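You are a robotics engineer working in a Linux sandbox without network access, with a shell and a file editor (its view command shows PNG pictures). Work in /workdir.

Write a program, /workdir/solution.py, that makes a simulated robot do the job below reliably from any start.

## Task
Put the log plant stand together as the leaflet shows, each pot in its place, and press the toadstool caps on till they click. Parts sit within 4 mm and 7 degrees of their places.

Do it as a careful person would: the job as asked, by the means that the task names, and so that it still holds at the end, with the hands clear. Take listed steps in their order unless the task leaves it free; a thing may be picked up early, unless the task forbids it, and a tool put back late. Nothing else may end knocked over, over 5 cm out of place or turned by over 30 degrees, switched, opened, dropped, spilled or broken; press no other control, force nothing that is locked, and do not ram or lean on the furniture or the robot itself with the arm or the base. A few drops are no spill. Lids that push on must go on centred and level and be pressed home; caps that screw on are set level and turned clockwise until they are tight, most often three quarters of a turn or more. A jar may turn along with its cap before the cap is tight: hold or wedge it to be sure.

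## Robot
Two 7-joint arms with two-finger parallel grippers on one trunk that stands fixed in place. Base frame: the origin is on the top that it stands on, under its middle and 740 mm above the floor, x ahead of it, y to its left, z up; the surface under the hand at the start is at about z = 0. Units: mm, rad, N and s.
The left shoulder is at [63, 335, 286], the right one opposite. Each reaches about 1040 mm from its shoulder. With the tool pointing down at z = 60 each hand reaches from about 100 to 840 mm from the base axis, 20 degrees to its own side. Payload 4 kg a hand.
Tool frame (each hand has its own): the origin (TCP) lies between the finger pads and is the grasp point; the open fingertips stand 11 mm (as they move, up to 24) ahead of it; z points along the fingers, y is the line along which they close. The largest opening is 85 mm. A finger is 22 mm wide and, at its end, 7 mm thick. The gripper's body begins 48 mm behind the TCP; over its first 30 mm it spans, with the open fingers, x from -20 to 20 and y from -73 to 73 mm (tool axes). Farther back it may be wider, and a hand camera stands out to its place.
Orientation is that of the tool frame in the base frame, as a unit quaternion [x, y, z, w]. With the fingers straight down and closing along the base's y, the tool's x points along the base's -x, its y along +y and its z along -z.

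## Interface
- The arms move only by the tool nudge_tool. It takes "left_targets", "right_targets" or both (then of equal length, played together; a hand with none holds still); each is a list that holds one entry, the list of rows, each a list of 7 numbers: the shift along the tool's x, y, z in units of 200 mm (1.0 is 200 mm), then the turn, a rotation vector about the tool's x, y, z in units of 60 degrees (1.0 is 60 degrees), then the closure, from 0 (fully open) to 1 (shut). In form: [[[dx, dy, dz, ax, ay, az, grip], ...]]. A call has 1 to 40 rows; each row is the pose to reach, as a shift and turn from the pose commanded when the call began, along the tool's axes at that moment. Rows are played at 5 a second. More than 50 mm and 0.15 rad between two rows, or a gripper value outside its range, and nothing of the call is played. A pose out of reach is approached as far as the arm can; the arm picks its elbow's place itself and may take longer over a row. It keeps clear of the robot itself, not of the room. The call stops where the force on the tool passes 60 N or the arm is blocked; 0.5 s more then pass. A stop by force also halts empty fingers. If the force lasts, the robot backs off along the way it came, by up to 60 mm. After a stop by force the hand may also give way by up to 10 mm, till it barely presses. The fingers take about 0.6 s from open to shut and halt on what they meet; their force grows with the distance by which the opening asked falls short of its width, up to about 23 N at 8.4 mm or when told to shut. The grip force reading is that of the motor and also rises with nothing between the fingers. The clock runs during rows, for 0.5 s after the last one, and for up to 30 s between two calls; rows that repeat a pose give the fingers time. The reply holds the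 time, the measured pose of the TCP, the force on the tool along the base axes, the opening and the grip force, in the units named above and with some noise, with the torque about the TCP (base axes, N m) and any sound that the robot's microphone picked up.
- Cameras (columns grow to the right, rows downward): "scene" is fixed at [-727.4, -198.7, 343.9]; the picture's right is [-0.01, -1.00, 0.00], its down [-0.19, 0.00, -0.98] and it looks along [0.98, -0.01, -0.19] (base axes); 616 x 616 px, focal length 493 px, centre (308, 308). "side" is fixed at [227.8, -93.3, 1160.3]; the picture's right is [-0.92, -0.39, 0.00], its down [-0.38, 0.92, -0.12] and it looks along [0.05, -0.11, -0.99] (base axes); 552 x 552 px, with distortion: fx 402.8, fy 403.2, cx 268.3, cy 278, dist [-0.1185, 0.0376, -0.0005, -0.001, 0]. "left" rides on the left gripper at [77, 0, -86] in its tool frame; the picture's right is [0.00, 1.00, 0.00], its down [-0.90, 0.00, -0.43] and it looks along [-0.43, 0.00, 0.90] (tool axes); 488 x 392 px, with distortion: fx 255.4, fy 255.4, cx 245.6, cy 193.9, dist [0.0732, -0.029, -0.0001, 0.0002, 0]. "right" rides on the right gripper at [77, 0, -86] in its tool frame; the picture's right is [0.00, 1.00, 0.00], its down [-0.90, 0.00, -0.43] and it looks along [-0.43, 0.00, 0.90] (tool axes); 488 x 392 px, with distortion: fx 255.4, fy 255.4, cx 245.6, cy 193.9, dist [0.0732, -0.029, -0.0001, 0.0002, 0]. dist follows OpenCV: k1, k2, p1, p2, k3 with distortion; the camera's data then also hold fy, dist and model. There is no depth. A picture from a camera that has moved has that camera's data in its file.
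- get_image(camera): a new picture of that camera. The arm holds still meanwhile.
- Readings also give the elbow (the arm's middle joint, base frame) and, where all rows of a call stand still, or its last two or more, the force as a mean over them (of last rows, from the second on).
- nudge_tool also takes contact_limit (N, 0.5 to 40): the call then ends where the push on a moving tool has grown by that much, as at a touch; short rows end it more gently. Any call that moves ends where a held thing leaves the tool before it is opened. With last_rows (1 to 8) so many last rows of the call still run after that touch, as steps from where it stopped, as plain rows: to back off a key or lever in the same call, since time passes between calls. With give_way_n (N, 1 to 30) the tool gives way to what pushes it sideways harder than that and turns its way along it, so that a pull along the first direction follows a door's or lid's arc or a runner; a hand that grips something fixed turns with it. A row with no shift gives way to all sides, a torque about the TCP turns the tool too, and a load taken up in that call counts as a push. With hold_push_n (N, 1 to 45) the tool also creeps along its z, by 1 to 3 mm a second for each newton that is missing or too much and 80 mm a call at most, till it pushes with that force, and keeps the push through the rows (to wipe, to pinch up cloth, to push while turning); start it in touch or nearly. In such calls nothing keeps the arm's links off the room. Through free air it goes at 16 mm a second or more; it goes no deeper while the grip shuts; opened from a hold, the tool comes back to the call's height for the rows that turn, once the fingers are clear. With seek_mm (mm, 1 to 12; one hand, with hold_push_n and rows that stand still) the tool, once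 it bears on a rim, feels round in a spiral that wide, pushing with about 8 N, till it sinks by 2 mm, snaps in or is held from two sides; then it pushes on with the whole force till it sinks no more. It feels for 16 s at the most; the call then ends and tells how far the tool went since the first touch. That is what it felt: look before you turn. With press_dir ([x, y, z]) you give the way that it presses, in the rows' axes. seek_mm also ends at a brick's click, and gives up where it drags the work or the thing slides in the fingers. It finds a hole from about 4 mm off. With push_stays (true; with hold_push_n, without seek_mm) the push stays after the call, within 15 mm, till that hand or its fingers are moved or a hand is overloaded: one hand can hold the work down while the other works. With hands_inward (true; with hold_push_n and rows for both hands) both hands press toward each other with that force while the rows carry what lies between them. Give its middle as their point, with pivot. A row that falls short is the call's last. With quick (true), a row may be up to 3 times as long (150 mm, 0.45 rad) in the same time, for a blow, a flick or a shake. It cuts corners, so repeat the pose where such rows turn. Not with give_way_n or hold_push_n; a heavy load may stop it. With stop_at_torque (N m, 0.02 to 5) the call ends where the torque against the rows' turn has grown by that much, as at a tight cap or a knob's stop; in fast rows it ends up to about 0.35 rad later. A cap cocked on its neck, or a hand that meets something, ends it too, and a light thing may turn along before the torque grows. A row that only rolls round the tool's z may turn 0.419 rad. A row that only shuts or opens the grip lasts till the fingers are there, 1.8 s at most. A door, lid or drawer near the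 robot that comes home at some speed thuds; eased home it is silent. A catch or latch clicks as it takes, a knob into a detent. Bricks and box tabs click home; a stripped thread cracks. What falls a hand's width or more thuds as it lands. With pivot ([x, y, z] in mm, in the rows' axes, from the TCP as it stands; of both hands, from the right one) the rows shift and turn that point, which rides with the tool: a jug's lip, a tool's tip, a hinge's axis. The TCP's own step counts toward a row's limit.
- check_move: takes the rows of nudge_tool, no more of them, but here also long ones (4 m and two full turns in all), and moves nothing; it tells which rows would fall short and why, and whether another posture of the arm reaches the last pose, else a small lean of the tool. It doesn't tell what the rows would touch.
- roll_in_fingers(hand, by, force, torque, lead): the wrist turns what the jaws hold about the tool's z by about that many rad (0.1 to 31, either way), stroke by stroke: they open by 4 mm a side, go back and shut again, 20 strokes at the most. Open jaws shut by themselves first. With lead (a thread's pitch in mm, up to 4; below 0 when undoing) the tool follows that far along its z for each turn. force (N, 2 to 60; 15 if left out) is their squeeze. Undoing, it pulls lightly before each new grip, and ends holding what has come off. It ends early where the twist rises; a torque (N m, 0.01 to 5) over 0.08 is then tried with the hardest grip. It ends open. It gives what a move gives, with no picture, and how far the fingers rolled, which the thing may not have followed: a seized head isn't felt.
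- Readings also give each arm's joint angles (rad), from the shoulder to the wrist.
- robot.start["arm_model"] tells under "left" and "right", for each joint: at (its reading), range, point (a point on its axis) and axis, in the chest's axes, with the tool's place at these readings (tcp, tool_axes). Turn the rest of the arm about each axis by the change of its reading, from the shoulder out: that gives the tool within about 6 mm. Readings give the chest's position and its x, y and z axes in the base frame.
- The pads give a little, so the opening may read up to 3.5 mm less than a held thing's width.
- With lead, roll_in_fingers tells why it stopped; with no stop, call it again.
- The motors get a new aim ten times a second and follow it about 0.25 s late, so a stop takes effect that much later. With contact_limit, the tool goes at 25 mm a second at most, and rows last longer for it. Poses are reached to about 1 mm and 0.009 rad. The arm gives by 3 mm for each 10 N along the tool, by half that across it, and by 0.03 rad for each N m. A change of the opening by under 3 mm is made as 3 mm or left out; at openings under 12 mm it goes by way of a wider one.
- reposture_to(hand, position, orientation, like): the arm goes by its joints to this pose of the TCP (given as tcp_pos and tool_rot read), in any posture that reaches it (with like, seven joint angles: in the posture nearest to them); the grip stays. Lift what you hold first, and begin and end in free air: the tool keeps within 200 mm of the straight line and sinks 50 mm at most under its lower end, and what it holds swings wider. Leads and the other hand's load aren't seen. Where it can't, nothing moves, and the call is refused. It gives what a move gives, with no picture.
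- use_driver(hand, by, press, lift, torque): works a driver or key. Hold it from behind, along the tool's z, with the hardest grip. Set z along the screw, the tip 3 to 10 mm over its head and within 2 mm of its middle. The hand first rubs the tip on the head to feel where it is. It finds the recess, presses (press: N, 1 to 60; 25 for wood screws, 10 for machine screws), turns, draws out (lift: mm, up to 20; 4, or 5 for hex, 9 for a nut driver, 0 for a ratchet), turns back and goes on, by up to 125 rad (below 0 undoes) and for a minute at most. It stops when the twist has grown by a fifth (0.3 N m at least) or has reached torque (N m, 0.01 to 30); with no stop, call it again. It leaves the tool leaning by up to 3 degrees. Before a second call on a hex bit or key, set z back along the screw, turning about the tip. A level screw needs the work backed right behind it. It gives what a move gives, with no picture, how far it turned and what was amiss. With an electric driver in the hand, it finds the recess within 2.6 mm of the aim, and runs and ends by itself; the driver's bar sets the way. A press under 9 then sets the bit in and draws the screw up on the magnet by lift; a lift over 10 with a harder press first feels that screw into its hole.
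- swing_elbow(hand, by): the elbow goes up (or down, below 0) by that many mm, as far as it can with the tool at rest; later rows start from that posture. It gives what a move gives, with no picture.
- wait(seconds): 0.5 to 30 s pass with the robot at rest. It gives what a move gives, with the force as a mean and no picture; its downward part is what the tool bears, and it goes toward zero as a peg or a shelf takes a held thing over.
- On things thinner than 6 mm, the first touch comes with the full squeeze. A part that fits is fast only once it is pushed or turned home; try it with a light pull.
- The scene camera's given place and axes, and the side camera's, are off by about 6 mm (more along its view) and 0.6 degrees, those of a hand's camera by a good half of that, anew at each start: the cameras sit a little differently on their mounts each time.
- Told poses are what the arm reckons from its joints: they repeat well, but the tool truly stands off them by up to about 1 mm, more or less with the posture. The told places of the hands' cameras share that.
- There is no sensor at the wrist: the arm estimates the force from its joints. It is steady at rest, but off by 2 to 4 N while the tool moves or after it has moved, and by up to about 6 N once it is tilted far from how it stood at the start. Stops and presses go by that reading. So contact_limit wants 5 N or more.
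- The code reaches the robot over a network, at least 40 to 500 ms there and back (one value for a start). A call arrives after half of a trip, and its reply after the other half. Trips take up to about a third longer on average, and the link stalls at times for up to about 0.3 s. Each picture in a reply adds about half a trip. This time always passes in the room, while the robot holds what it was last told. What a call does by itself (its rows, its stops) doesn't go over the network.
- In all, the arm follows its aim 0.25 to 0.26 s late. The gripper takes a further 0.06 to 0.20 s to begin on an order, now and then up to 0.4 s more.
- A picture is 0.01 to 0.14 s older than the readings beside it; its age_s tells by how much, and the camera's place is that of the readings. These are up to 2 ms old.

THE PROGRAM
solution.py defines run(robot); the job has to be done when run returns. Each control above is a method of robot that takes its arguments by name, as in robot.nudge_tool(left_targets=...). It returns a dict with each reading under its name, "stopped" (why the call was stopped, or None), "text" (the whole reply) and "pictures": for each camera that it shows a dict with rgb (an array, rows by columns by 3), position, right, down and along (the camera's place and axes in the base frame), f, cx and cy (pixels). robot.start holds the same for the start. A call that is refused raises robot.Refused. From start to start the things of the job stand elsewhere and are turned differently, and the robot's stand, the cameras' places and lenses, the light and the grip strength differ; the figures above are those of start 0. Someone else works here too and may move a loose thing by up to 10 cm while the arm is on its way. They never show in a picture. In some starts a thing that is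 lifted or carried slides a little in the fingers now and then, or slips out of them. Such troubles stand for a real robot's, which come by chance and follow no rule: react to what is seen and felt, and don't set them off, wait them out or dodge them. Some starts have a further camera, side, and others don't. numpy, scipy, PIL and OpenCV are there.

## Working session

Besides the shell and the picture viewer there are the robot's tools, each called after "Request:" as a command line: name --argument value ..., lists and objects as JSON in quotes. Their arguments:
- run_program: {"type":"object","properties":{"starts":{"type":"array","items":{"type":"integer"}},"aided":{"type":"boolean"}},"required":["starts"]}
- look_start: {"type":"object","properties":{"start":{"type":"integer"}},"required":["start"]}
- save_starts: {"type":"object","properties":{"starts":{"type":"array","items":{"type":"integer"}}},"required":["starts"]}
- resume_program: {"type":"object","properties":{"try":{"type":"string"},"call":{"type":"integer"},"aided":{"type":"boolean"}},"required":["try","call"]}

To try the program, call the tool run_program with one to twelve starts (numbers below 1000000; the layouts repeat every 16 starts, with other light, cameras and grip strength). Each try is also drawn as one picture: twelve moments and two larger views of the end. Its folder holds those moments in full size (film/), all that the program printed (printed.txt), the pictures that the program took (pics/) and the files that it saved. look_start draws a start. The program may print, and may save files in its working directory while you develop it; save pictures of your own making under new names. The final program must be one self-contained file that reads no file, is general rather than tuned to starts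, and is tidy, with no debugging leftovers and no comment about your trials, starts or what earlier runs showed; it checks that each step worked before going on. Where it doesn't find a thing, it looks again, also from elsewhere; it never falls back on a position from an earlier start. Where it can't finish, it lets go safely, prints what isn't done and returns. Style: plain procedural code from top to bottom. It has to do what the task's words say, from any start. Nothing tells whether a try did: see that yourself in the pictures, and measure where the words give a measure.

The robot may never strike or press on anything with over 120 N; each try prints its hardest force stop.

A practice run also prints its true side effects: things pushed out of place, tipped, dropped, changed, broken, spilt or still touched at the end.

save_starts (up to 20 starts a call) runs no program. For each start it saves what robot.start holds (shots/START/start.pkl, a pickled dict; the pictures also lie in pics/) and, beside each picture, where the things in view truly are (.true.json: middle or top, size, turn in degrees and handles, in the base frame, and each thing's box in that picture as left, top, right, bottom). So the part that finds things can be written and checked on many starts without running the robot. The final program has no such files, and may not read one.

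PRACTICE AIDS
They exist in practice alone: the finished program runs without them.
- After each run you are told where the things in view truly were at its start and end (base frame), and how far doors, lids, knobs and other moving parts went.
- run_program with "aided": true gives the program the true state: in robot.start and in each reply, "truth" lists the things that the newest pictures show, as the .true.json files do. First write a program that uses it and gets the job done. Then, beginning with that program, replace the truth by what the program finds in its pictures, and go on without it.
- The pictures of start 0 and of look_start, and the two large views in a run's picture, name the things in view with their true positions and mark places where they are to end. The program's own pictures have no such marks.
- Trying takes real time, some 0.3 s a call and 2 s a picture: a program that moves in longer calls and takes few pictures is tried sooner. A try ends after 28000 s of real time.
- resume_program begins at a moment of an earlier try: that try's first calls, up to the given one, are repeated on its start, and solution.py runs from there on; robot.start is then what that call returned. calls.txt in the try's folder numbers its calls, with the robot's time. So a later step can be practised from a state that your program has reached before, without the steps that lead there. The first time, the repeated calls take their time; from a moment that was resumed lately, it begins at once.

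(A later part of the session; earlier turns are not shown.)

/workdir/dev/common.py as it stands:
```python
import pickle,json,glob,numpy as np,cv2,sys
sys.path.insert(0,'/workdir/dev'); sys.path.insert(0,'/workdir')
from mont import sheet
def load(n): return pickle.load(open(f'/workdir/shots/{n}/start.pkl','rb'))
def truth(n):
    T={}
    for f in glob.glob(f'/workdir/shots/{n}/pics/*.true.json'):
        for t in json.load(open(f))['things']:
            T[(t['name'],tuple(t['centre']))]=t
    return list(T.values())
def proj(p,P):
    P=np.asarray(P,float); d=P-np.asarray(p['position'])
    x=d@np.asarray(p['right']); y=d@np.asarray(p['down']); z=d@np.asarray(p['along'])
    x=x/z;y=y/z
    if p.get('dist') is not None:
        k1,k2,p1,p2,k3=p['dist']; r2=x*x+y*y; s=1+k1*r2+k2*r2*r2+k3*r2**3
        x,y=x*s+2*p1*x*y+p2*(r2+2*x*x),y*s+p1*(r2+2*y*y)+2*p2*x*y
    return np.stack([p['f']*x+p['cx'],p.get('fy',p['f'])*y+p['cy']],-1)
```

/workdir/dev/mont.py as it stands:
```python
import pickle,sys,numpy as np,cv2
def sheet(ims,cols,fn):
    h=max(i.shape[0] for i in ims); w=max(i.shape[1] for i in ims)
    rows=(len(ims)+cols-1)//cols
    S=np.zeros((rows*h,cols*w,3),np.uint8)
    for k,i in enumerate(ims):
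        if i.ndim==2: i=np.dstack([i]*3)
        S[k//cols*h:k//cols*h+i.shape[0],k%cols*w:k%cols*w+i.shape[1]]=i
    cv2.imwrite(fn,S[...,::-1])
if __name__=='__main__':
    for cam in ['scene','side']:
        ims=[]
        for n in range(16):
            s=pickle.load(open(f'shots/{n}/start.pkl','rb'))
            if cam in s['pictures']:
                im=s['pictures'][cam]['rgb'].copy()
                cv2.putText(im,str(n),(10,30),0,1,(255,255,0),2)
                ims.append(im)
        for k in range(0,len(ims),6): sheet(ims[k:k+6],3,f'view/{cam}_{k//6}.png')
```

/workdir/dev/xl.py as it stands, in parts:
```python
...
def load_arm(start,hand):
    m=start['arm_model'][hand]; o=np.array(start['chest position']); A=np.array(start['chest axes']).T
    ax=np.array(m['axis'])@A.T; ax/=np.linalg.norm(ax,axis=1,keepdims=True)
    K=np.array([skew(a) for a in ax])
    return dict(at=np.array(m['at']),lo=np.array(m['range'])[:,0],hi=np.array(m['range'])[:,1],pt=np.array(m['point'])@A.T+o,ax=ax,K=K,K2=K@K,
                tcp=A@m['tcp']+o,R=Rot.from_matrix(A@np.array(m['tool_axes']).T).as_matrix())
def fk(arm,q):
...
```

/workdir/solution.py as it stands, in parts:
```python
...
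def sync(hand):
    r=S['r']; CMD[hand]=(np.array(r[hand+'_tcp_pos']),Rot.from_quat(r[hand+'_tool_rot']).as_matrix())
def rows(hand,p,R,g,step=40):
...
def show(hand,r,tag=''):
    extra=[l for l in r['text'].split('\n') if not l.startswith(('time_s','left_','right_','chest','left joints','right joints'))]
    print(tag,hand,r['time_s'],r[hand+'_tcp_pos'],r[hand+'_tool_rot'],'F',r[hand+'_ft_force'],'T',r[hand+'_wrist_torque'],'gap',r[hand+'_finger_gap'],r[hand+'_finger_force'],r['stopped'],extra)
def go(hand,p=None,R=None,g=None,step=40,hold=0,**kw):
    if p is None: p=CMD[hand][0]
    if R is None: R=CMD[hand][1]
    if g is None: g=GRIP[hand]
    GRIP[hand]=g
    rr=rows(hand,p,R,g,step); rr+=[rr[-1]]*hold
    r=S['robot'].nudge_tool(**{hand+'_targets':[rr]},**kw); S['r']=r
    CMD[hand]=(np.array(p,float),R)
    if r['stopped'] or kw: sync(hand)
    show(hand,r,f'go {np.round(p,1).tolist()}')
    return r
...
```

View /workdir/view/a.png

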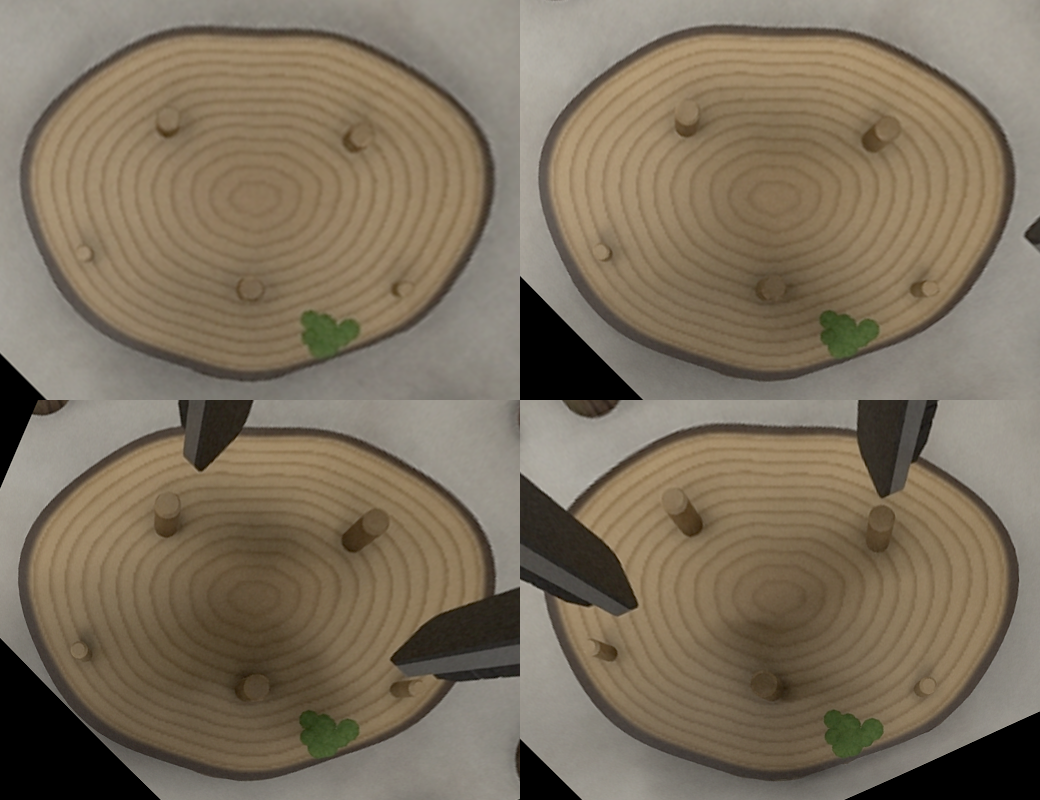

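```bash
cd /workdir; mkdir -p src; cat > src/p0_head.py <<'E'
"""Puts the log plant stand together as its leaflet shows.

The hand cameras find the leaflet, the slab and the loose parts. Each part is then fetched by the hand that
reaches it best, measured in the fingers, felt onto its peg, pressed home and checked. Units: mm, rad, N.
"""
from types import SimpleNamespace

import cv2
import numpy as np
from scipy.optimize import least_squares
from scipy.sparse.csgraph import dijkstra
from scipy.spatial.transform import Rotation

HANDS = ("left", "right")
UP = np.array([0.0, 0.0, 1.0])

# The kit. radius and height bound a part, width is what the jaws read on it, and grip is how high above
# its foot the fingertips end.
SHAPES = {
    "stalk": dict(radius=11, height=44, width=20, grip=3),
    "cap": dict(radius=19.5, height=20, width=37.5, grip=2),
    "short log": dict(radius=18.5, height=49, width=35, grip=14),
    "medium log": dict(radius=18.5, height=84, width=35, grip=45),
    "tall log": dict(radius=18.5, height=119, width=35, grip=80),
    "saucer": dict(radius=29.5, height=22, width=57, grip=3),
    "blue pot": dict(radius=22.5, height=50, width=44, grip=22),
    "white pot": dict(radius=22.5, height=50, width=44, grip=22),
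    "orange pot": dict(radius=22.5, height=50, width=44, grip=22),
}
SLAB_TOP = 28.0
PEGS = {"left": (-86, -25), "right": (70, -46), "short": (-5, -45), "medium": (47, 28), "tall": (-47, 37)}

# The leaflet's steps in their order: the part, the peg over which it goes, and its foot's height there.
STEPS = [
    ("stalk", "left", 28), ("stalk", "right", 28),
    ("cap", "left", 64), ("cap", "right", 64),
    ("short log", "short", 28), ("medium log", "medium", 28), ("tall log", "tall", 28),
    ("saucer", "short", 68), ("saucer", "medium", 103), ("saucer", "tall", 138),
    ("blue pot", "short", 80), ("white pot", "medium", 115), ("orange pot", "tall", 150),
]


# ---------------------------------------------------------------- geometry

def unit(v):
    return v / np.maximum(np.linalg.norm(v, axis=-1, keepdims=True), 1e-9)


def about_z(angle):
    return Rotation.from_rotvec(np.multiply.outer(angle, UP)).as_matrix()


def tool_down(yaw, tilt=0.0):
    """The tool's axes, fingers down, turned by yaw and leant by tilt about the line of closing."""
    lean = Rotation.from_rotvec(np.multiply.outer(tilt, [0.0, 1.0, 0.0])).as_matrix()
    return about_z(yaw) @ np.diag([-1.0, 1.0, -1.0]) @ lean


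def on_table(pose, xy, z=0.0):
    """Points given in the frame of a thing that stands at pose (x, y, yaw), in the base frame."""
    xy = np.asarray(xy, float)
    c, s = np.cos(pose[2]), np.sin(pose[2])
    x, y = pose[0] + c * xy[..., 0] - s * xy[..., 1], pose[1] + s * xy[..., 0] + c * xy[..., 1]
    return np.stack([x, y, np.broadcast_to(z, x.shape)], -1)


def in_frame(pose, points):
    return (points - [pose[0], pose[1], 0.0]) @ about_z(pose[2])


def tip_ahead(gap):
    """How far the fingertips stand ahead of the TCP at this opening."""
    return min(24.0, 11 + np.sqrt(57.15 ** 2 - (gap / 2 - 5) ** 2) - 43.1)
E
cat > src/p1_arm.py <<'E'


# ---------------------------------------------------------------- the arms' kinematics

def make_arm(start, hand):
    model = start["arm_model"][hand]
    origin, chest = np.array(start["chest position"]), np.array(start["chest axes"]).T
    axes = unit(np.array(model["axis"]) @ chest.T)
    cross = np.array([np.cross(np.eye(3), a) for a in axes])
    arm = SimpleNamespace(
        hand=hand, at=np.array(model["at"]), low=np.array(model["range"])[:, 0], high=np.array(model["range"])[:, 1],
        points=np.array(model["point"]) @ chest.T + origin, axes=axes, cross=cross, cross2=cross @ cross,
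        tcp=chest @ model["tcp"] + origin, tool=Rotation.from_matrix(chest @ np.array(model["tool_axes"]).T).as_matrix(),
        closure=0.0, held=None, mount=np.zeros(6))
    tcp, tool, points, axes = (a[0] for a in forward(arm, np.zeros(7)))
    arm.signs = np.sign([axes[j, 1 if j % 2 else 2] for j in range(7)])
    arm.stretched = tool
    arm.shoulder = np.array([*points[0, :2], points[1, 2]])
    arm.lengths = np.diff([points[1, 2], points[3, 2], points[5, 2], tcp[2]])
    return arm


def forward(arm, q):
    """For each row of joint angles: the TCP, the tool's axes, and a point on each joint and its axis."""
    turn = np.atleast_2d(q) - arm.at
    n = len(turn)
    rot, shift = np.tile(np.eye(3), (n, 1, 1)), np.zeros((n, 3))
    points, axes = np.empty((n, 7, 3)), np.empty((n, 7, 3))
    for j in range(7):
        points[:, j], axes[:, j] = rot @ arm.points[j] + shift, rot @ arm.axes[j]
        angle = turn[:, j, None, None]
        rot = rot @ (np.eye(3) + np.sin(angle) * arm.cross[j] + (1 - np.cos(angle)) * arm.cross2[j])
        shift = points[:, j] - rot @ arm.points[j]
    return rot @ arm.tcp + shift, rot @ arm.tool, points, axes


def follow(arm, q, position, tool, rounds=4):
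    """The joint angles with which the arm gets from q to a pose nearby, and whether it gets there."""
    q = np.array(np.atleast_2d(q), float)
    for _ in range(rounds):
        tcp, rot, points, axes = forward(arm, q)
        miss = np.hstack([(position - tcp) / 300, Rotation.from_matrix(tool @ rot.transpose(0, 2, 1)).as_rotvec()])
        jac = np.concatenate([np.cross(axes, tcp[:, None] - points) / 300, axes], 2)
        step = (jac @ np.linalg.solve(jac.transpose(0, 2, 1) @ jac + 1e-4 * np.eye(6), miss[..., None]))[..., 0]
        q += step / np.maximum(1, np.abs(step).max(1, keepdims=True) / 0.4)
    return q, np.linalg.norm(miss, axis=1) < 0.003


def joint_room(arm, q):
    return np.minimum(q - arm.low, arm.high - q).min(-1)


def postures(arm, positions, tools, swivels=np.radians([0, -20, 20, -40, 40, -62, 62])):
    """Postures for these poses, with the elbow swung to several places; gives them and their poses' numbers."""
    upper, fore, hand = arm.lengths
    which = np.repeat(np.arange(len(positions)), len(swivels))
    swivel = np.tile(swivels, len(positions))[:, None]
    line = positions[which] - hand * tools[which, :, 2] - arm.shoulder
    span = np.linalg.norm(line, axis=1, keepdims=True)
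    near = (span[:, 0] > 235) & (span[:, 0] < upper + fore - 8)
    which, swivel, line, span = which[near], swivel[near], unit(line[near]), span[near]
    if not len(which):
        return np.zeros((0, 7)), which
    above = unit(UP - line * line[:, 2:])
    along = (upper ** 2 - fore ** 2 + span ** 2) / (2 * span)
    elbow = along * line + np.sqrt(upper ** 2 - along ** 2) * (np.cos(swivel) * above + np.sin(swivel) * np.cross(line, above))
    z, onward = unit(elbow), unit(line * span - elbow)
    bend = arm.signs[3] * np.arccos(np.sum(z * onward, 1))
    y = arm.signs[3] * unit(np.cross(z, onward))
    upper_axes = np.stack([np.cross(y, z), y, z], -1)
    fore_axes = upper_axes @ Rotation.from_rotvec(np.outer(bend, [0, 1, 0])).as_matrix()
    wrist_axes = fore_axes.transpose(0, 2, 1) @ tools[which] @ arm.stretched.T
    q = np.column_stack([zyz_angles(upper_axes), bend, zyz_angles(wrist_axes)])
    for j in (0, 4):
        twin = q.copy()
        twin[:, j:j + 3] = twin[:, j:j + 3] * [1, -1, 1] + [np.pi, 0, np.pi]
        q, which = np.vstack([q, twin]), np.tile(which, 2)
    q, reached = follow(arm, q * arm.signs, positions[which], tools[which], 5)
    q = (q + np.pi) % (2 * np.pi) - np.pi
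    good = reached & (joint_room(arm, q) > 0.06)
    return q[good], which[good]


def zyz_angles(rot):
    return np.column_stack([np.arctan2(rot[:, 1, 2], rot[:, 0, 2]), np.arccos(np.clip(rot[:, 2, 2], -1, 1)),
                            np.arctan2(rot[:, 2, 1], -rot[:, 2, 0])])


# ---------------------------------------------------------------- clearances

def hand_balls(gap, held=None):
    """Balls (x, y, z, radius, in the tool's frame) that fill the hand and what it holds."""
    tip, y = tip_ahead(gap), gap / 2
    side = [(x, y + 3.5, tip - back, 4) for x in (-7, 0, 7) for back in (4, 12)]
    side += [(x, y + 7, tip - back, 7) for x in (-5, 5) for back in (22, 34)]
    for x in (-5, 5):
        side += [(x, y + 17, tip - 52, 16), (x, y / 2 + 36, tip / 2 - 69, 16), (x, 46 + y / 4, -86, 16)]
    side += [(0, 14, -71, 23), (58, 28, -152, 21)]
    balls = side + [(x, -y, z, r) for x, y, z, r in side]
    balls += [(0, 0, -105, 42), (0, 0, -137, 42), (0, 0, -175, 45), (0, 0, -215, 45),
              (85, 0, -97, 21), (52, 0, -108, 13), (62, 0, -152, 21)]
    if held is not None:
        shape = SHAPES[held.kind]
        size = min(shape["radius"], shape["height"] / 2)
        ring = [np.zeros(3)] if size == shape["radius"] else circle(held.axis, shape["radius"] - size, 8)
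        for z in np.linspace(size, shape["height"] - size, int(shape["height"] / size)):
            balls += [(*(held.foot + z * held.axis + out), size) for out in ring]
    return np.array(balls, float)


def circle(axis, radius, count):
    a = unit(np.cross(axis, [1.0, 0.0, 0.0] if abs(axis[0]) < 0.7 else [0.0, 1.0, 0.0]))
    angles = np.arange(count)[:, None] * 2 * np.pi / count
    return radius * (np.cos(angles) * a + np.sin(angles) * np.cross(axis, a))


def link_balls(points):
    """Centres and radii of the balls that fill an arm from its shoulder to its wrist."""
    shoulder, elbow, wrist, flange = points[:, 1], points[:, 3], points[:, 5], points[:, 6]
    centres = [shoulder + t * (elbow - shoulder) for t in np.linspace(0, 1, 8)]
    centres += [elbow + t * (wrist - elbow) for t in np.linspace(0, 1, 7)[1:]] + [wrist + 0.3 * (flange - wrist)]
    return np.stack(centres, 1), np.array([72, 66, 56, 52, 52, 56, 66, 72, 66, 54, 48, 48, 58, 64, 56.0])


def to_cylinder(points, foot, axis, radius, height):
    offset = points - foot
    along = offset @ axis
    out = np.sqrt(np.maximum(np.sum(offset * offset, -1) - along ** 2, 0)) - radius
    over = np.maximum(along - height, -along)
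    return np.hypot(np.maximum(out, 0), np.maximum(over, 0)) + np.minimum(np.maximum(out, over), 0)


def to_box(points, low, high):
    out = np.maximum(np.array(low) - points, points - np.array(high))
    return np.linalg.norm(np.maximum(out, 0), axis=-1) + np.minimum(out.max(-1), 0)


def to_mast(points):
    return np.minimum.reduce([
        to_cylinder(points, np.zeros(3), UP, 50, 72), to_box(points, (-122, -30, 70), (74, 30, 97)),
        to_cylinder(points, np.array([-5.0, 0, 95]), unit(np.array([-0.25, 0, 1])), 19, 800),
        to_box(points, (-270, -70, 810), (-110, 70, 970))])


def to_leaflet(job, points):
    x, y, z = np.moveaxis(in_frame(job.leaflet, points), -1, 0)
    return np.hypot(np.maximum(np.abs(x) - 211, 0), np.maximum(np.maximum(0.574 * z - 0.819 * (y + 98), z - 267), -1e-9))


def to_slab(job, points):
    x, y, z = np.moveaxis(in_frame(job.slab, points), -1, 0)
    out = (np.hypot(x / 121, y / 92) - 1) * 92
    return np.hypot(np.maximum(out, 0), np.maximum(z - SLAB_TOP, 0)) + np.minimum(np.maximum(out, z - SLAB_TOP), 0)


def to_room(job, points):
    """How far these points are from the wall, the leaflet and the mast."""
    wall = -in_frame(job.wall, points)[..., 1]
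    return np.minimum.reduce([wall, to_leaflet(job, points), to_mast(points)])


def to_work(job, points, but=()):
    """How far these points are from the table top and from the things that stand on it."""
    gap = points[..., 2] - job.unseen_height
    low = points[..., 2] < 290
    near = points[low]
    gaps = [gap[low]]
    if job.slab is not None and not any(b is job.slab for b in but):
        gaps.append(to_slab(job, near))
        for peg in PEGS.values():
            gaps.append(to_cylinder(near, on_table(job.slab, peg, SLAB_TOP), UP, 6, 15))
    for part in job.parts:
        if part.foot is not None and not any(part is b for b in but):
            shape = SHAPES[part.kind]
            gaps.append(to_cylinder(near, part.foot, part.axis, shape["radius"], shape["height"]))
    gap[low] = np.minimum.reduce(gaps)
    return gap


def hand_clearance(job, positions, tools, balls, but=(), table=True):
    """The least distance between the hand and its surroundings at each of these poses."""
    centres = positions[:, None] + balls[:, :3] @ tools.transpose(0, 2, 1)
    work = to_work(job, centres, but)
    if not table:
        work = np.where(work < centres[..., 2] - job.unseen_height, work, np.inf)
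    robot = np.minimum.reduce([to_cylinder(centres, arm.shoulder * [1, 1, 0], UP, 52, 290) for arm in job.arms.values()])
    return (np.minimum(work, np.minimum(robot, to_room(job, centres)) - BODY_MARGIN) - balls[:, 3]).min(1)


BODY_MARGIN = 6


def arm_clearance(job, arm, q, balls):
    """The least distance of the arm's links from the room, and of arm and hand from the rest of the robot."""
    tcp, tool, points, _ = forward(arm, q)
    links, radii = link_balls(points)
    big = balls[balls[:, 3] > 12]
    hand = tcp[:, None] + big[:, :3] @ tool.transpose(0, 2, 1)
    room = (np.minimum(to_room(job, links), links[..., 2] - 130) - radii).min(1) - 12
    own = ball_gap(hand, big[:, 3], links[:, :5], radii[:5]) - BODY_MARGIN
    other = job.arms[HANDS[arm.hand == "left"]]
    other_tcp, other_tool, other_points, _ = forward(other, other.q)
    other_links = np.concatenate([link_balls(other_points)[0], other_tcp[:, None] - np.outer([30, 100, 170], other_tool[0, :, 2])], 1)
    across = ball_gap(np.concatenate([links, hand], 1), np.append(radii, big[:, 3]), other_links, np.append(radii, [80, 110, 90]))
    return np.minimum.reduce([room, own, across - 20])


def ball_gap(centres, radii, others, other_radii):
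    square = np.sum(centres ** 2, -1)[..., None] + np.sum(others ** 2, -1)[:, None] - 2 * centres @ others.transpose(0, 2, 1)
    return (np.sqrt(np.maximum(square, 0)) - radii[:, None] - other_radii).min((1, 2))


def clearance(job, arm, q, balls):
    tcp, tool, _, _ = forward(arm, q)
    return np.minimum(hand_clearance(job, tcp, tool, balls), arm_clearance(job, arm, q, balls))
E
cat > dev/world.py <<'E'
import sys; sys.path.insert(0,'/workdir/dev')
from common import *
import glob,types
def build(files=None):
    src=''.join(open(f).read() for f in sorted(files or glob.glob('/workdir/src/p*.py')))
    m=types.ModuleType('S'); open('/tmp/S_build.py','w').write(src); exec(compile(src,'/tmp/S_build.py','exec'),m.__dict__); return m
KIND={'toadstool stalk':'stalk','toadstool cap':'cap','log saucer':'saucer'}
def true_job(S,n):
    s=load(n); T=truth(n); NS=types.SimpleNamespace
    job=NS(arms={h:S.make_arm(s,h) for h in S.HANDS},parts=[],unseen_height=0)
    for h,a in job.arms.items(): a.q=np.array(s[h+'_joint angles'])
    for t in T:
        c=t['centre']; k=KIND.get(t['name'],t['name'])
        if 'leaflet' in k:
            job.leaflet=np.array([c[0],c[1],np.radians(t['yaw'])]); a=np.radians(-45 if abs(t['yaw']+45)<10 else -90)
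            job.wall=np.array([c[0]-120*np.sin(a),c[1]+120*np.cos(a),a])
        elif 'slab' in k: job.slab=np.array([c[0],c[1],np.radians(t['yaw'])])
        elif k in S.SHAPES: job.parts.append(NS(kind=k,foot=np.array([c[0],c[1],0.]),axis=S.UP.copy(),place=None))
    return job
E
cat > dev/feas.py <<'E'
from world import *
import time
S=build(); np.set_printoptions(precision=1,suppress=True,linewidth=200)
yaws=np.radians(np.arange(0,360,15)); tilts=np.radians([0,-15,15,-30,30])
def best(job,arm,kind,foot,but,held):
    sh=S.SHAPES[kind]; out=[]
    for tilt in tilts:
        R=S.tool_down(yaws,yaws*0+tilt); w=sh['width']
        tip=foot+[0,0,sh['grip']+11*abs(np.sin(tilt))]; p=tip-(S.tip_ahead(w)-6)*R[:,:,2]+[0,0,6*np.cos(tilt)]
        balls=S.hand_balls(w+14)
        c=np.min([S.hand_clearance(job,p+[0,0,h],R,balls,but,table=False) for h in (0,20,45,70,100)],0)
        ok=c>0
        if not ok.any(): out.append(-99); continue
        q,wh=S.postures(arm,p[ok]+[0,0,100],R[ok])
        if not len(q): out.append(-98); continue
        sc=np.minimum(c[ok][wh],S.arm_clearance(job,arm,q,balls))
        for h in (50,0):
            q,r=S.follow(arm,q,p[ok][wh]+[0,0,h],R[ok][wh]); sc=np.where(r&(S.joint_room(arm,q)>.08),np.minimum(sc,S.arm_clearance(job,arm,q,balls)),-97)
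        out.append(sc.max())
    return np.array(out)
for n in range(16):
    job=true_job(S,n); t0=time.time()
    far={'left':np.array([-.8,0,0,1.5,0,1.6,0]),'right':np.array([0,0,0,1.5,0,1.6,0])}
    far['left']=S.postures(job.arms['left'],np.array([[-200,480,350.]]),S.tool_down(np.zeros(1)))[0][0]
    far['right']=S.postures(job.arms['right'],np.array([[200,-680,350.]]),S.tool_down(np.zeros(1)))[0][0]
    line=f'{n}: '
    for kind,peg,z in S.STEPS:
        cand=[p for p in job.parts if p.kind==kind and p.place is None]; res=[]
        dest=S.on_table(job.slab,S.PEGS[peg],z); under=[p for p in job.parts if p.place==peg]
        for h,arm in job.arms.items():
            for hh in far: job.arms[hh].q=far[hh]
            pl=best(job,arm,kind,dest,under+[job.slab]+cand[:0],None)
            for i,p in enumerate(cand):
                g=best(job,arm,kind,p.foot,[p],None); sc=np.minimum(g,pl)
                for k in range(5): res.append((min(sc[k],10)-abs(tilts[k])*8,sc[k],h[0],round(np.degrees(tilts[k])),i))
        b=max(res); p=cand[b[4]]
        line+=f'{kind[:6]}:{b[2]}{b[3]}({b[1]:.0f}) '+(f'!!{p.foot[:2]} ' if b[1]<5 else ''); p.foot=dest; p.place=peg
    print(line,round(time.time()-t0,1),flush=True)
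E
cd dev; python3 feas.py
```

```text
0: stalk:r0(38) stalk:r0(21) cap:r0(34) cap:r0(12) short :r-15(36) medium:r0(25) tall l:r0(47) saucer:r0(16) saucer:r0(31) saucer:l0(55) blue p:r0(30) white :r0(42) orange:r0(61)  14.2
1: stalk:r0(10) stalk:l-15(25) cap:r0(72) cap:l0(29) short :r0(45) medium:l0(38) tall l:r0(47) saucer:r0(16) saucer:r15(37) saucer:l-15(21) blue p:r0(30) white :r-30(46) orange:r0(61)  12.3
2: stalk:r0(54) stalk:r0(34) cap:l0(15) cap:l0(8) short :r0(9) medium:r-15(21) tall l:r0(48) saucer:r0(15) saucer:r0(31) saucer:r15(64) blue p:r0(29) white :r0(41) orange:r0(61)  13.6
3: stalk:r0(32) stalk:r0(18) cap:r0(49) cap:l0(22) short :r0(45) medium:r-15(44) tall l:r0(14) saucer:r0(15) saucer:r0(31) saucer:l0(23) blue p:r0(28) white :r0(41) orange:r0(30)  14.1
4: stalk:r0(24) stalk:r0(21) cap:r0(31) cap:r-15(26) short :r0(45) medium:r0(44) tall l:l-15(24) saucer:r0(16) saucer:r0(31) saucer:l0(60) blue p:r0(30) white :r0(42) orange:l0(30)  13.6
5: stalk:l0(35) stalk:l-15(24) cap:r-15(39) cap:r-15(16) short :l0(24) medium:r-30(30) tall l:r0(26) saucer:r15(13) saucer:r0(28) saucer:r15(64) blue p:r15(19) white :r0(42) orange:r0(61)  11.6
6: stalk:r0(39) stalk:l0(8) cap:r0(28) cap:l0(15) short :l0(26) medium:l0(46) tall l:r0(46) saucer:r15(19) saucer:r15(36) saucer:r0(42) blue p:r0(30) white :r0(44) orange:r0(55)  12.5
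7: stalk:l0(12) stalk:r0(17) cap:l0(18) cap:r0(12) short :r15(24) medium:r-15(44) tall l:r0(48) saucer:r0(15) saucer:r0(31) saucer:r0(61) blue p:r0(29) white :r0(41) orange:r0(61)  13.5
8: stalk:l0(30) stalk:r-15(16) cap:l0(37) cap:l0(36) short :l0(26) medium:r0(20) tall l:r0(48) saucer:r0(15) saucer:r0(31) saucer:r0(61) blue p:r0(30) white :r0(41) orange:r0(33)  13.2
9: stalk:r0(37) stalk:r0(28) cap:r0(44) cap:l-15(41) short :l0(34) medium:r0(35) tall l:r0(47) saucer:r0(14) saucer:r0(31) saucer:r15(63) blue p:r0(29) white :r0(43) orange:r0(59)  13.5
10: stalk:r0(26) stalk:r15(29) cap:r0(72) cap:r15(38) short :l0(45) medium:r15(44) tall l:r0(47) saucer:l15(17) saucer:r0(31) saucer:r0(60) blue p:r0(30) white :l-15(13) orange:r0(61)  13.1
11: stalk:r0(45) stalk:r0(10) cap:l0(32) cap:r0(25) short :r0(21) medium:l-15(44) tall l:r0(47) saucer:r0(16) saucer:r0(31) saucer:l0(45) blue p:r0(30) white :r0(42) orange:r0(61)  13.2
12: stalk:r0(34) stalk:l0(10) cap:r0(46) cap:r0(10) short :r0(42) medium:l-30(29) tall l:l0(18) saucer:r0(14) saucer:r0(31) saucer:r0(62) blue p:r0(29) white :r0(43) orange:r0(59)  13.5
13: stalk:r0(45) stalk:l-15(24) cap:r0(22) cap:l0(17) short :r0(27) medium:r0(44) tall l:l-30(27) saucer:r0(16) saucer:r0(31) saucer:l0(15) blue p:r0(30) white :r0(42) orange:r0(61)  13.9
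14: stalk:r0(32) stalk:r0(30) cap:r0(30) cap:l0(13) short :r-15(16) medium:r0(44) tall l:l-15(42) saucer:r0(16) saucer:r0(31) saucer:r0(39) blue p:l0(30) white :r0(42) orange:r0(61)  14.3
15: stalk:l-15(42) stalk:r0(11) cap:l-15(39) cap:r0(27) short :r-15(31) medium:r0(44) tall l:l0(26) saucer:r15(17) saucer:r0(32) saucer:r-15(62) blue p:r0(29) white :r-30(32) orange:r0(43)  11.9
```

```bash
cd /workdir
cat > src/p2_move.py <<'E'


# ---------------------------------------------------------------- moving

class Setback(Exception):
    """A step did not go as planned; the text says how."""


def take_readings(job, reply):
    for hand, arm in job.arms.items():
        arm.q = np.array(reply[hand + "_joint angles"])
        arm.position = np.array(reply[hand + "_tcp_pos"])
        arm.rot = Rotation.from_quat(reply[hand + "_tool_rot"]).as_matrix()
        arm.force = np.array(reply[hand + "_ft_force"])
        arm.gap = reply[hand + "_finger_gap"]
    return reply


def rows_to(arm, position, tool, closure, step=40.0):
    shift = arm.aim_rot.T @ (position - arm.aim)
    turn = Rotation.from_matrix(arm.aim_rot.T @ tool).as_rotvec()
    count = int(min(40, np.ceil(max(1, np.linalg.norm(shift) / step, np.linalg.norm(turn) / 0.12))))
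    return [[*map(float, np.append(shift / 200, turn / np.radians(60)) * k / count), closure] for k in range(1, count + 1)]


def slide(job, arm, position=None, tool=None, closure=None, step=40.0, dwell=0, **options):
    """Moves the tool in a straight line. With options the robot may end it elsewhere."""
    position = arm.aim if position is None else position
    tool = arm.aim_rot if tool is None else tool
    arm.closure = arm.closure if closure is None else float(closure)
    rows = rows_to(arm, position, tool, arm.closure, step)
    rows += [rows[-1]] * min(dwell, 40 - len(rows))
    reply = take_readings(job, job.robot.nudge_tool(**{arm.hand + "_targets": [rows]}, **options))
    ended_elsewhere = reply["stopped"] or "out of reach" in reply["text"] or "hold_push_n" in options
    arm.aim, arm.aim_rot = (arm.position, arm.rot) if ended_elsewhere else (position, tool)
    return reply


def closure_for(gap):
    return float(np.clip(1 - gap / 85, 0, 1))


def find_path(job, arm, goal):
    """Postures from the present one to the goal, between which the arm can go straight by its joints."""
    balls = hand_balls(arm.gap, arm.held)
    ends = np.array([arm.q, goal])
    end_gaps = np.minimum(clearance(job, arm, ends, balls), TRAVEL_MARGIN)
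    least_down = min(0.72, *(-forward(arm, ends)[1][:, 2, 2] - 0.05))

    def free(q):
        from_ends = np.abs(q[:, None] - ends).max(-1)
        needed = np.minimum((end_gaps - 3 + 50 * from_ends).min(1), TRAVEL_MARGIN)
        return (clearance(job, arm, q, balls) >= needed) & (-forward(arm, q)[1][:, 2, 2] >= least_down)

    def way_free(a, b):
        q = a + np.linspace(0, 1, 3 + int(np.abs(b - a).sum() / 0.06))[:, None] * (b - a)
        return free(q[2::4]).all() and free(q).all()

    if way_free(*ends):
        return [goal]
    tcp, tool, _, _ = forward(arm, ends)
    lifted, nodes = ends, [ends]
    for lift in (40, 80, 130, 190):
        lifted, reached = follow(arm, lifted, tcp + lift * UP, tool)
        nodes.append(lifted[reached])
    for spread in (0.2, 0.45, 0.8):
        high = np.vstack(nodes[:5])
        a, b = high[job.random.integers(len(high), size=(2, 250))]
        nodes.append(a + job.random.random((250, 1)) * (b - a) + job.random.normal(0, spread, (250, 7)))
        nodes[-1] = nodes[-1][joint_room(arm, nodes[-1]) > 0.1]
        nodes[-1] = nodes[-1][free(nodes[-1])][:50]
        q = np.vstack([ends] + [n[(joint_room(arm, n) > 0.05) & free(n)] for n in nodes[1:] if len(n)])
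        length = np.linalg.norm((q[:, None] - q) * JOINT_WEIGHTS, axis=-1)
        length = length ** 1.15 + 0.15
        checked = set()
        for _ in range(250):
            total, before = dijkstra(length, indices=0, return_predecessors=True)
            if not np.isfinite(total[1]):
                break
            path = [1]
            while path[-1] != 0:
                path.append(before[path[-1]])
            for i, j in zip(path, path[1:]):
                if (i, j) not in checked and not way_free(q[i], q[j]):
                    length[i, j] = length[j, i] = 0
                    break
                checked.add((i, j))
            else:
                return list(q[path[-2::-1]])
    return None


TRAVEL_MARGIN = 22
JOINT_WEIGHTS = np.array([1, 1.2, 0.8, 1, 0.6, 0.7, 0.4])


def travel(job, arm, goal):
    """Takes the arm to a posture, clear of the room, the work and the other arm."""
    path = find_path(job, arm, goal)
    if path is None:
        raise Setback("no free way for the %s arm" % arm.hand)
    last = arm.q
    for corner in path:
        for t in np.linspace(0, 1, 2 + int(np.abs(corner - last).max() / 0.7))[1:]:
            q = last + t * (corner - last)
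            tcp, tool = (a[0] for a in forward(arm, q)[:2])
            try:
                reply = job.robot.reposture_to(hand=arm.hand, position=tcp.tolist(), like=q.tolist(),
                                               orientation=Rotation.from_matrix(tool).as_quat().tolist())
            except job.robot.Refused as refusal:
                raise Setback("the %s arm can't go there: %s" % (arm.hand, refusal))
            take_readings(job, reply)
            arm.aim, arm.aim_rot = (arm.position, arm.rot) if reply["stopped"] else (tcp, tool)
            if reply["stopped"]:
                raise Setback(reply["stopped"])
        last = corner


def joint_distance(a, b):
    return np.linalg.norm((a - b) * JOINT_WEIGHTS, axis=-1)


def make_way(job, arm, busy_postures):
    """Moves the idle arm aside if it would hamper the other in these postures."""
    idle = job.arms[HANDS[arm.hand == "left"]]
    balls = hand_balls(85)
    side, yaw, reach, height = (a.ravel() for a in np.meshgrid(
        np.radians(np.arange(0, 360, 20)), np.radians([0, 90, 180, 270]), [250, 350], [400]))
    positions = idle.shoulder * [1, 1, 0] + np.column_stack([reach * np.cos(side), reach * np.sin(side), height])
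    q = np.vstack([idle.q, postures(idle, positions, tool_down(side + yaw, 0 * yaw), np.radians([0, -30, 30]))[0]])
    q = q[np.argsort(joint_distance(q, idle.q))][:700]
    now = arm.q
    gaps = np.full(len(q), np.inf)
    for arm.q in busy_postures:
        gaps = np.minimum(gaps, arms_apart(idle, q, balls, arm))
    arm.q = now
    if gaps[0] > 70:
        return
    good = (clearance(job, idle, q, balls) > TRAVEL_MARGIN) & (joint_room(idle, q) > 0.25)
    cost = joint_distance(q, idle.q) - np.minimum(gaps, 160) / 40
    travel_to_any(job, idle, q[good][np.argsort(cost[good])])


def travel_to_any(job, arm, goals):
    """Goes to the first of these postures that the arm can get to."""
    setback = Setback("no posture for the %s arm" % arm.hand)
    for goal in goals[:4]:
        try:
            return travel(job, arm, goal)
        except Setback as failure:
            setback = failure
            if arm.held is not None and not is_holding(arm):
                break
    raise setback


def is_holding(arm):
    return abs(arm.gap - SHAPES[arm.held.kind]["width"]) < 6


def look_from(job, arm, eyes, tools):
    """Brings the hand's camera to the handiest of these places, with the tool turned accordingly."""
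    q, _ = postures(arm, eyes - tools @ CAMERA_AT, tools)
    q = q[np.argsort(joint_distance(q, arm.q))][:400]
    if not len(q):
        raise Setback("the %s camera can't get there" % arm.hand)
    gaps = clearance(job, arm, q, hand_balls(arm.gap, arm.held), alone=True)
    cost = joint_distance(q, arm.q) + 3 * np.maximum(0.3 - joint_room(arm, q), 0) - np.minimum(gaps, 40) / 40
    q = q[gaps > 15][np.argsort(cost[gaps > 15])]
    if len(q):
        make_way(job, arm, q[:1])
    travel_to_any(job, arm, q)


CAMERA_AT = np.array([77.0, 0.0, -86.0])
E
python3 - <<'E'
s=open('src/p1_arm.py').read()
a=s.index('def arm_clearance'); b=s.index('def ball_gap')
s=s[:a]+'''def arm_balls(arm, q, balls):
    """Centres and radii of the links' balls, followed by those of the hand's larger balls."""
    tcp, tool, points, _ = forward(arm, q)
    links, radii = link_balls(points)
    big = balls[balls[:, 3] > 9]
    return np.concatenate([links, tcp[:, None] + big[:, :3] @ tool.transpose(0, 2, 1)], 1), np.append(radii, big[:, 3])


def arms_apart(arm, q, balls, other):
    return ball_gap(*arm_balls(arm, q, balls), *arm_balls(other, other.q, hand_balls(other.gap, other.held)))


def arm_clearance(job, arm, q, balls, alone=False):
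    """The least distance of the arm's links from the room, and of arm and hand from the rest of the robot.

    With alone, the other arm counts only up to its shoulder, as it can make way."""
    centres, radii = arm_balls(arm, q, balls)
    links = centres[:, :15]
    room = (np.minimum(to_room(job, links), links[..., 2] - 130) - radii[:15]).min(1) - 12
    own = ball_gap(centres[:, 13:], radii[13:], centres[:, :4], radii[:4]) - BODY_MARGIN
    other = job.arms[HANDS[arm.hand == "left"]]
    if alone:
        across = ball_gap(centres, radii, other.shoulder + [[[0, 0, 0], [0, 0, 120], [0, 0, 240]]], np.array([85, 85, 70]))
    else:
        across = arms_apart(arm, q, balls, other)
    return np.minimum.reduce([room, own, across - 20])


'''+s[b:]
s=s.replace('''def clearance(job, arm, q, balls):
    tcp, tool, _, _ = forward(arm, q)
    return np.minimum(hand_clearance(job, tcp, tool, balls), arm_clearance(job, arm, q, balls))''','''def clearance(job, arm, q, balls, alone=False):
    tcp, tool, _, _ = forward(arm, q)
    return np.minimum(hand_clearance(job, tcp, tool, balls), arm_clearance(job, arm, q, balls, alone))''')
s=s.replace("closure=0.0, held=None,","closure=0.0, gap=85.0, held=None,")
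open('src/p1_arm.py','w').write(s)
E
cat > dev/aid.py <<'E'

import pickle,time
KIND={'toadstool stalk':'stalk','toadstool cap':'cap','log saucer':'saucer'}
LOG=[]
class Spy:
    def __init__(s,robot): s.r=robot; s.start=robot.start; s.Refused=robot.Refused; s.last=robot.start; s.truth=robot.start.get('truth'); s.n=0
    def __getattr__(s,name):
        f=getattr(s.r,name)
        def call(**kw):
            s.n+=1
            try: r=f(**kw)
            except s.Refused as e:
                print('REFUSED',s.n,name,e); raise
            if r.get('truth'): s.truth=r['truth']
            if 'time_s' in r:
                s.last=r
                h=kw.get('hand') or ('left' if 'left_targets' in kw else 'right')
                extra=[l for l in r['text'].split('\n') if not l.startswith(('time_s','left_','right_','chest','left joints','right joints'))]
                opt={k:v for k,v in kw.items() if k not in('left_targets','right_targets','hand','position','orientation','like')}
                dq=np.abs(np.array(kw['like'])-r[h+'_joint angles']).max().round(2) if 'like' in kw else ''
                print(' ',s.n,name[:5],h[0],r['time_s'],r[h+'_tcp_pos'],'F',r[h+'_ft_force'],'T',r[h+'_wrist_torque'],'gap',r[h+'_finger_gap'],r[h+'_finger_force'],dq,opt or '',extra or '')
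            elif name=='check_move': print(' ',s.n,'check',r['text'])
            return r
        return call
def aided_job(robot):
    robot=Spy(robot); s=robot.start
    job=SimpleNamespace(robot=robot,arms={h:make_arm(s,h) for h in HANDS},parts=[],unseen_height=0,random=np.random.default_rng(0))
    take_readings(job,s)
    for a in job.arms.values(): a.aim,a.aim_rot=a.position,a.rot
    for t in s['truth']:
        c=t['centre']; k=KIND.get(t['name'],t['name'])
        if k=='plant stand leaflet':
            job.leaflet=np.array([c[0],c[1],np.radians(t['yaw'])]); a=np.radians(-45 if abs(t['yaw']+45)<10 else -90)
            job.wall=np.array([c[0]-120*np.sin(a),c[1]+120*np.cos(a),a])
        elif 'slab' in k: job.slab=np.array([c[0],c[1],np.radians(t['yaw'])])
        elif k in SHAPES: job.parts.append(SimpleNamespace(kind=k,foot=np.array([c[0],c[1],0.]),axis=UP.copy(),place=None))
    return job
def snap(job,cam,tag=''):
    r=job.robot.get_image(camera=cam); p=r['pictures'][cam]
    LOG.append(dict(pic=p,cam=cam,tag=tag,read={k:v for k,v in job.robot.last.items() if k not in('pictures','truth','arm_model')},truth=r.get('truth')))
    pickle.dump(LOG,open('log.pkl','wb'))
    return r
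E
cat > dev/e4.py <<'E'
ALONG=np.array([-.43,0,.903])
def aim(job,arm,target,dist,yaws,tilt,tag):
    yaws=np.radians(np.array(yaws,float)); R=tool_down(yaws,yaws*0+np.radians(tilt))
    try:
        look_from(job,arm,target-dist*(R@ALONG),R); snap(job,arm.hand,tag)
    except Setback as e: print('SETBACK',tag,e)
def run(robot):
    job=aided_job(robot); L,R=job.arms['left'],job.arms['right']
    c=np.array([*job.slab[:2],28])
    for arm in (R,L):
        for y,d,t in [(0,350,0),(0,220,25),(90,220,25),(180,230,25),(270,230,25),(45,230,-15),(135,200,0),(-45,200,0)]:
            aim(job,arm,c,d,[y-10,y,y+10],t,'slab')
    for peg in PEGS:
        aim(job,R,on_table(job.slab,PEGS[peg],35),150,range(0,360,30),-15,'peg '+peg)
    c=on_table(job.leaflet,[0,-5],133)
    aim(job,R,c,330,[np.degrees(job.leaflet[2])+90],-30,'leaflet')
    aim(job,R,on_table(job.leaflet,[100,-5],133),250,[np.degrees(job.leaflet[2])+90],-30,'leaflet')
    aim(job,R,on_table(job.leaflet,[-100,-5],133),250,[np.degrees(job.leaflet[2])+90],-30,'leaflet')
    done=set()
    for p in sorted(job.parts,key=lambda p:-p.foot[0]):
        if p.kind in done or p.kind in('white pot','orange pot'): continue
        done.add(p.kind); h=SHAPES[p.kind]['height']
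        for arm in (R,L):
            n=len(LOG)
            aim(job,arm,p.foot+[0,0,h/2],175+h/4,range(0,360,15),-45,p.kind+' side')
            aim(job,arm,p.foot+[0,0,h/2],155+h/2,range(0,360,15),0,p.kind+' top')
            aim(job,arm,p.foot+[0,0,h/2],155+h/2,range(0,360,15),25,p.kind+' top')
            if len(LOG)>n+1: break
    print('\n'*3000)
E
cat src/p[012]*.py dev/aid.py dev/e4.py > solution.py; python3 -c "import solution"
```

```text
(no output)
```

Request:
run_program --starts '[10]' --aided true

```text
start 10: the program ran to its end; ended at 278 s after 151 calls; force stops 0; side effects: none; picture: runs/006_start10/film.png
truly, at the start (base frame, mm): trunk slab middle [322.0, -292.0, 22.0], turned -90.0 degrees; tall log middle [474.0, -190.0, 60.0], turned 8.0 degrees; log saucer middle [465.0, -319.0, 11.0], turned 26.0 degrees; orange pot middle [391.0, -475.0, 25.0], turned -146.0 degrees; medium log middle [169.0, -138.0, 42.0], turned 2.0 degrees; log saucer middle [475.0, -633.0, 11.0], turned -179.0 degrees; white pot middle [177.0, -320.0, 25.0], turned -135.0 degrees; short log middle [256.0, -17.0, 25.0], turned 51.0 degrees; log saucer middle [268.0, -661.0, 11.0], turned -98.0 degrees; blue pot middle [304.0, -751.0, 25.0], turned 131.0 degrees; toadstool stalk middle [236.0, -142.0, 22.0], turned 155.0 degrees; toadstool stalk middle [470.0, -101.0, 22.0], turned -17.0 degrees; toadstool cap middle [400.0, -3.0, 10.0], turned 136.0 degrees; toadstool cap middle [387.0, -128.0, 10.0], turned -17.0 degrees; plant stand leaflet middle [624.0, -290.0, 133.0], turned -90.0 degrees
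truly, at the end (base frame, mm): trunk slab middle [325.0, -334.0, 22.0], turned -91.0 degrees; tall log middle [474.0, -190.0, 60.0], turned 8.0 degrees; log saucer middle [465.0, -319.0, 11.0], turned 26.0 degrees; orange pot middle [391.0, -475.0, 25.0], turned -146.0 degrees; medium log middle [169.0, -138.0, 42.0], turned 2.0 degrees; log saucer middle [475.0, -633.0, 11.0], turned -179.0 degrees; white pot middle [177.0, -320.0, 25.0], turned -135.0 degrees; short log middle [256.0, -17.0, 25.0], turned 51.0 degrees; log saucer middle [268.0, -661.0, 11.0], turned -98.0 degrees; blue pot middle [304.0, -751.0, 25.0], turned 131.0 degrees; toadstool stalk middle [236.0, -142.0, 22.0], turned 155.0 degrees; toadstool stalk middle [470.0, -101.0, 22.0], turned -17.0 degrees; toadstool cap middle [400.0, -3.0, 10.0], turned 136.0 degrees; toadstool cap middle [387.0, -128.0, 10.0], turned -17.0 degrees; medium cork ring middle [275.0, 245.0, 8.0], turned -90.0 degrees; plant stand leaflet middle [624.0, -290.0, 133.0], turned -90.0 degrees
```

```bash
cd /workdir
grep -v '^$' runs/006_start10/printed.txt | grep -v "^  [0-9]* repos.*[0-9] *$" | cut -c1-250 | head -20; grep repos runs/006_start10/printed.txt | awk '{print $NF}' | sort -n | tail -5 | xargs;  python3 - <<'E'
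import sys; sys.path.insert(0,'dev')
from common import *
L=pickle.load(open('runs/006_start10/log.pkl','rb'))
print([(i,l['cam'][0],l['tag'],[t['centre'][:2] for t in l['truth'] if 'slab' in t['name']][:1]) for i,l in enumerate(L) if i<22])
ims=[]
for i,l in enumerate(L):
    im=cv2.resize(l['pic']['rgb'],(244,196),interpolation=cv2.INTER_AREA); cv2.putText(im,f"{i} {l['tag']}",(2,12),0,.45,(255,255,0),1); ims.append(im)
sheet(ims,8,'view/a.png')
E
```

```text
SETBACK slab the right camera can't get there
SETBACK slab the right camera can't get there
SETBACK slab no posture for the left arm
SETBACK slab the left camera can't get there
SETBACK slab no posture for the left arm
SETBACK slab the left camera can't get there
SETBACK slab the left camera can't get there
0.06 0.07 0.07 0.07 0.07
[(0, 'r', 'slab', [[322.0, -292.0]]), (1, 'r', 'slab', [[322.0, -292.0]]), (2, 'r', 'slab', [[322.0, -292.0]]), (3, 'r', 'slab', [[322.0, -292.0]]), (4, 'r', 'slab', [[322.0, -292.0]]), (5, 'r', 'slab', [[322.0, -292.0]]), (6, 'l', 'slab', [[322.0, -292.0]]), (7, 'l', 'slab', [[322.0, -292.0]]), (8, 'l', 'slab', [[322.0, -292.0]]), (9, 'r', 'peg left', [[325.0, -334.0]]), (10, 'r', 'peg right', [[325.0, -334.0]]), (11, 'r', 'peg short', [[325.0, -334.0]]), (12, 'r', 'peg medium', [[325.0, -334.0]]), (13, 'r', 'peg tall', [[325.0, -334.0]]), (14, 'r', 'leaflet', [[325.0, -334.0]]), (15, 'r', 'leaflet', [[325.0, -334.0]]), (16, 'r', 'leaflet', [[325.0, -334.0]]), (17, 'r', 'saucer side', [[325.0, -334.0]]), (18, 'r', 'saucer top', [[325.0, -334.0]]), (19, 'r', 'saucer top', [[325.0, -334.0]]), (20, 'r', 'tall log side', [[325.0, -334.0]]), (21, 'r', 'tall log top', [[325.0, -334.0]])]
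```

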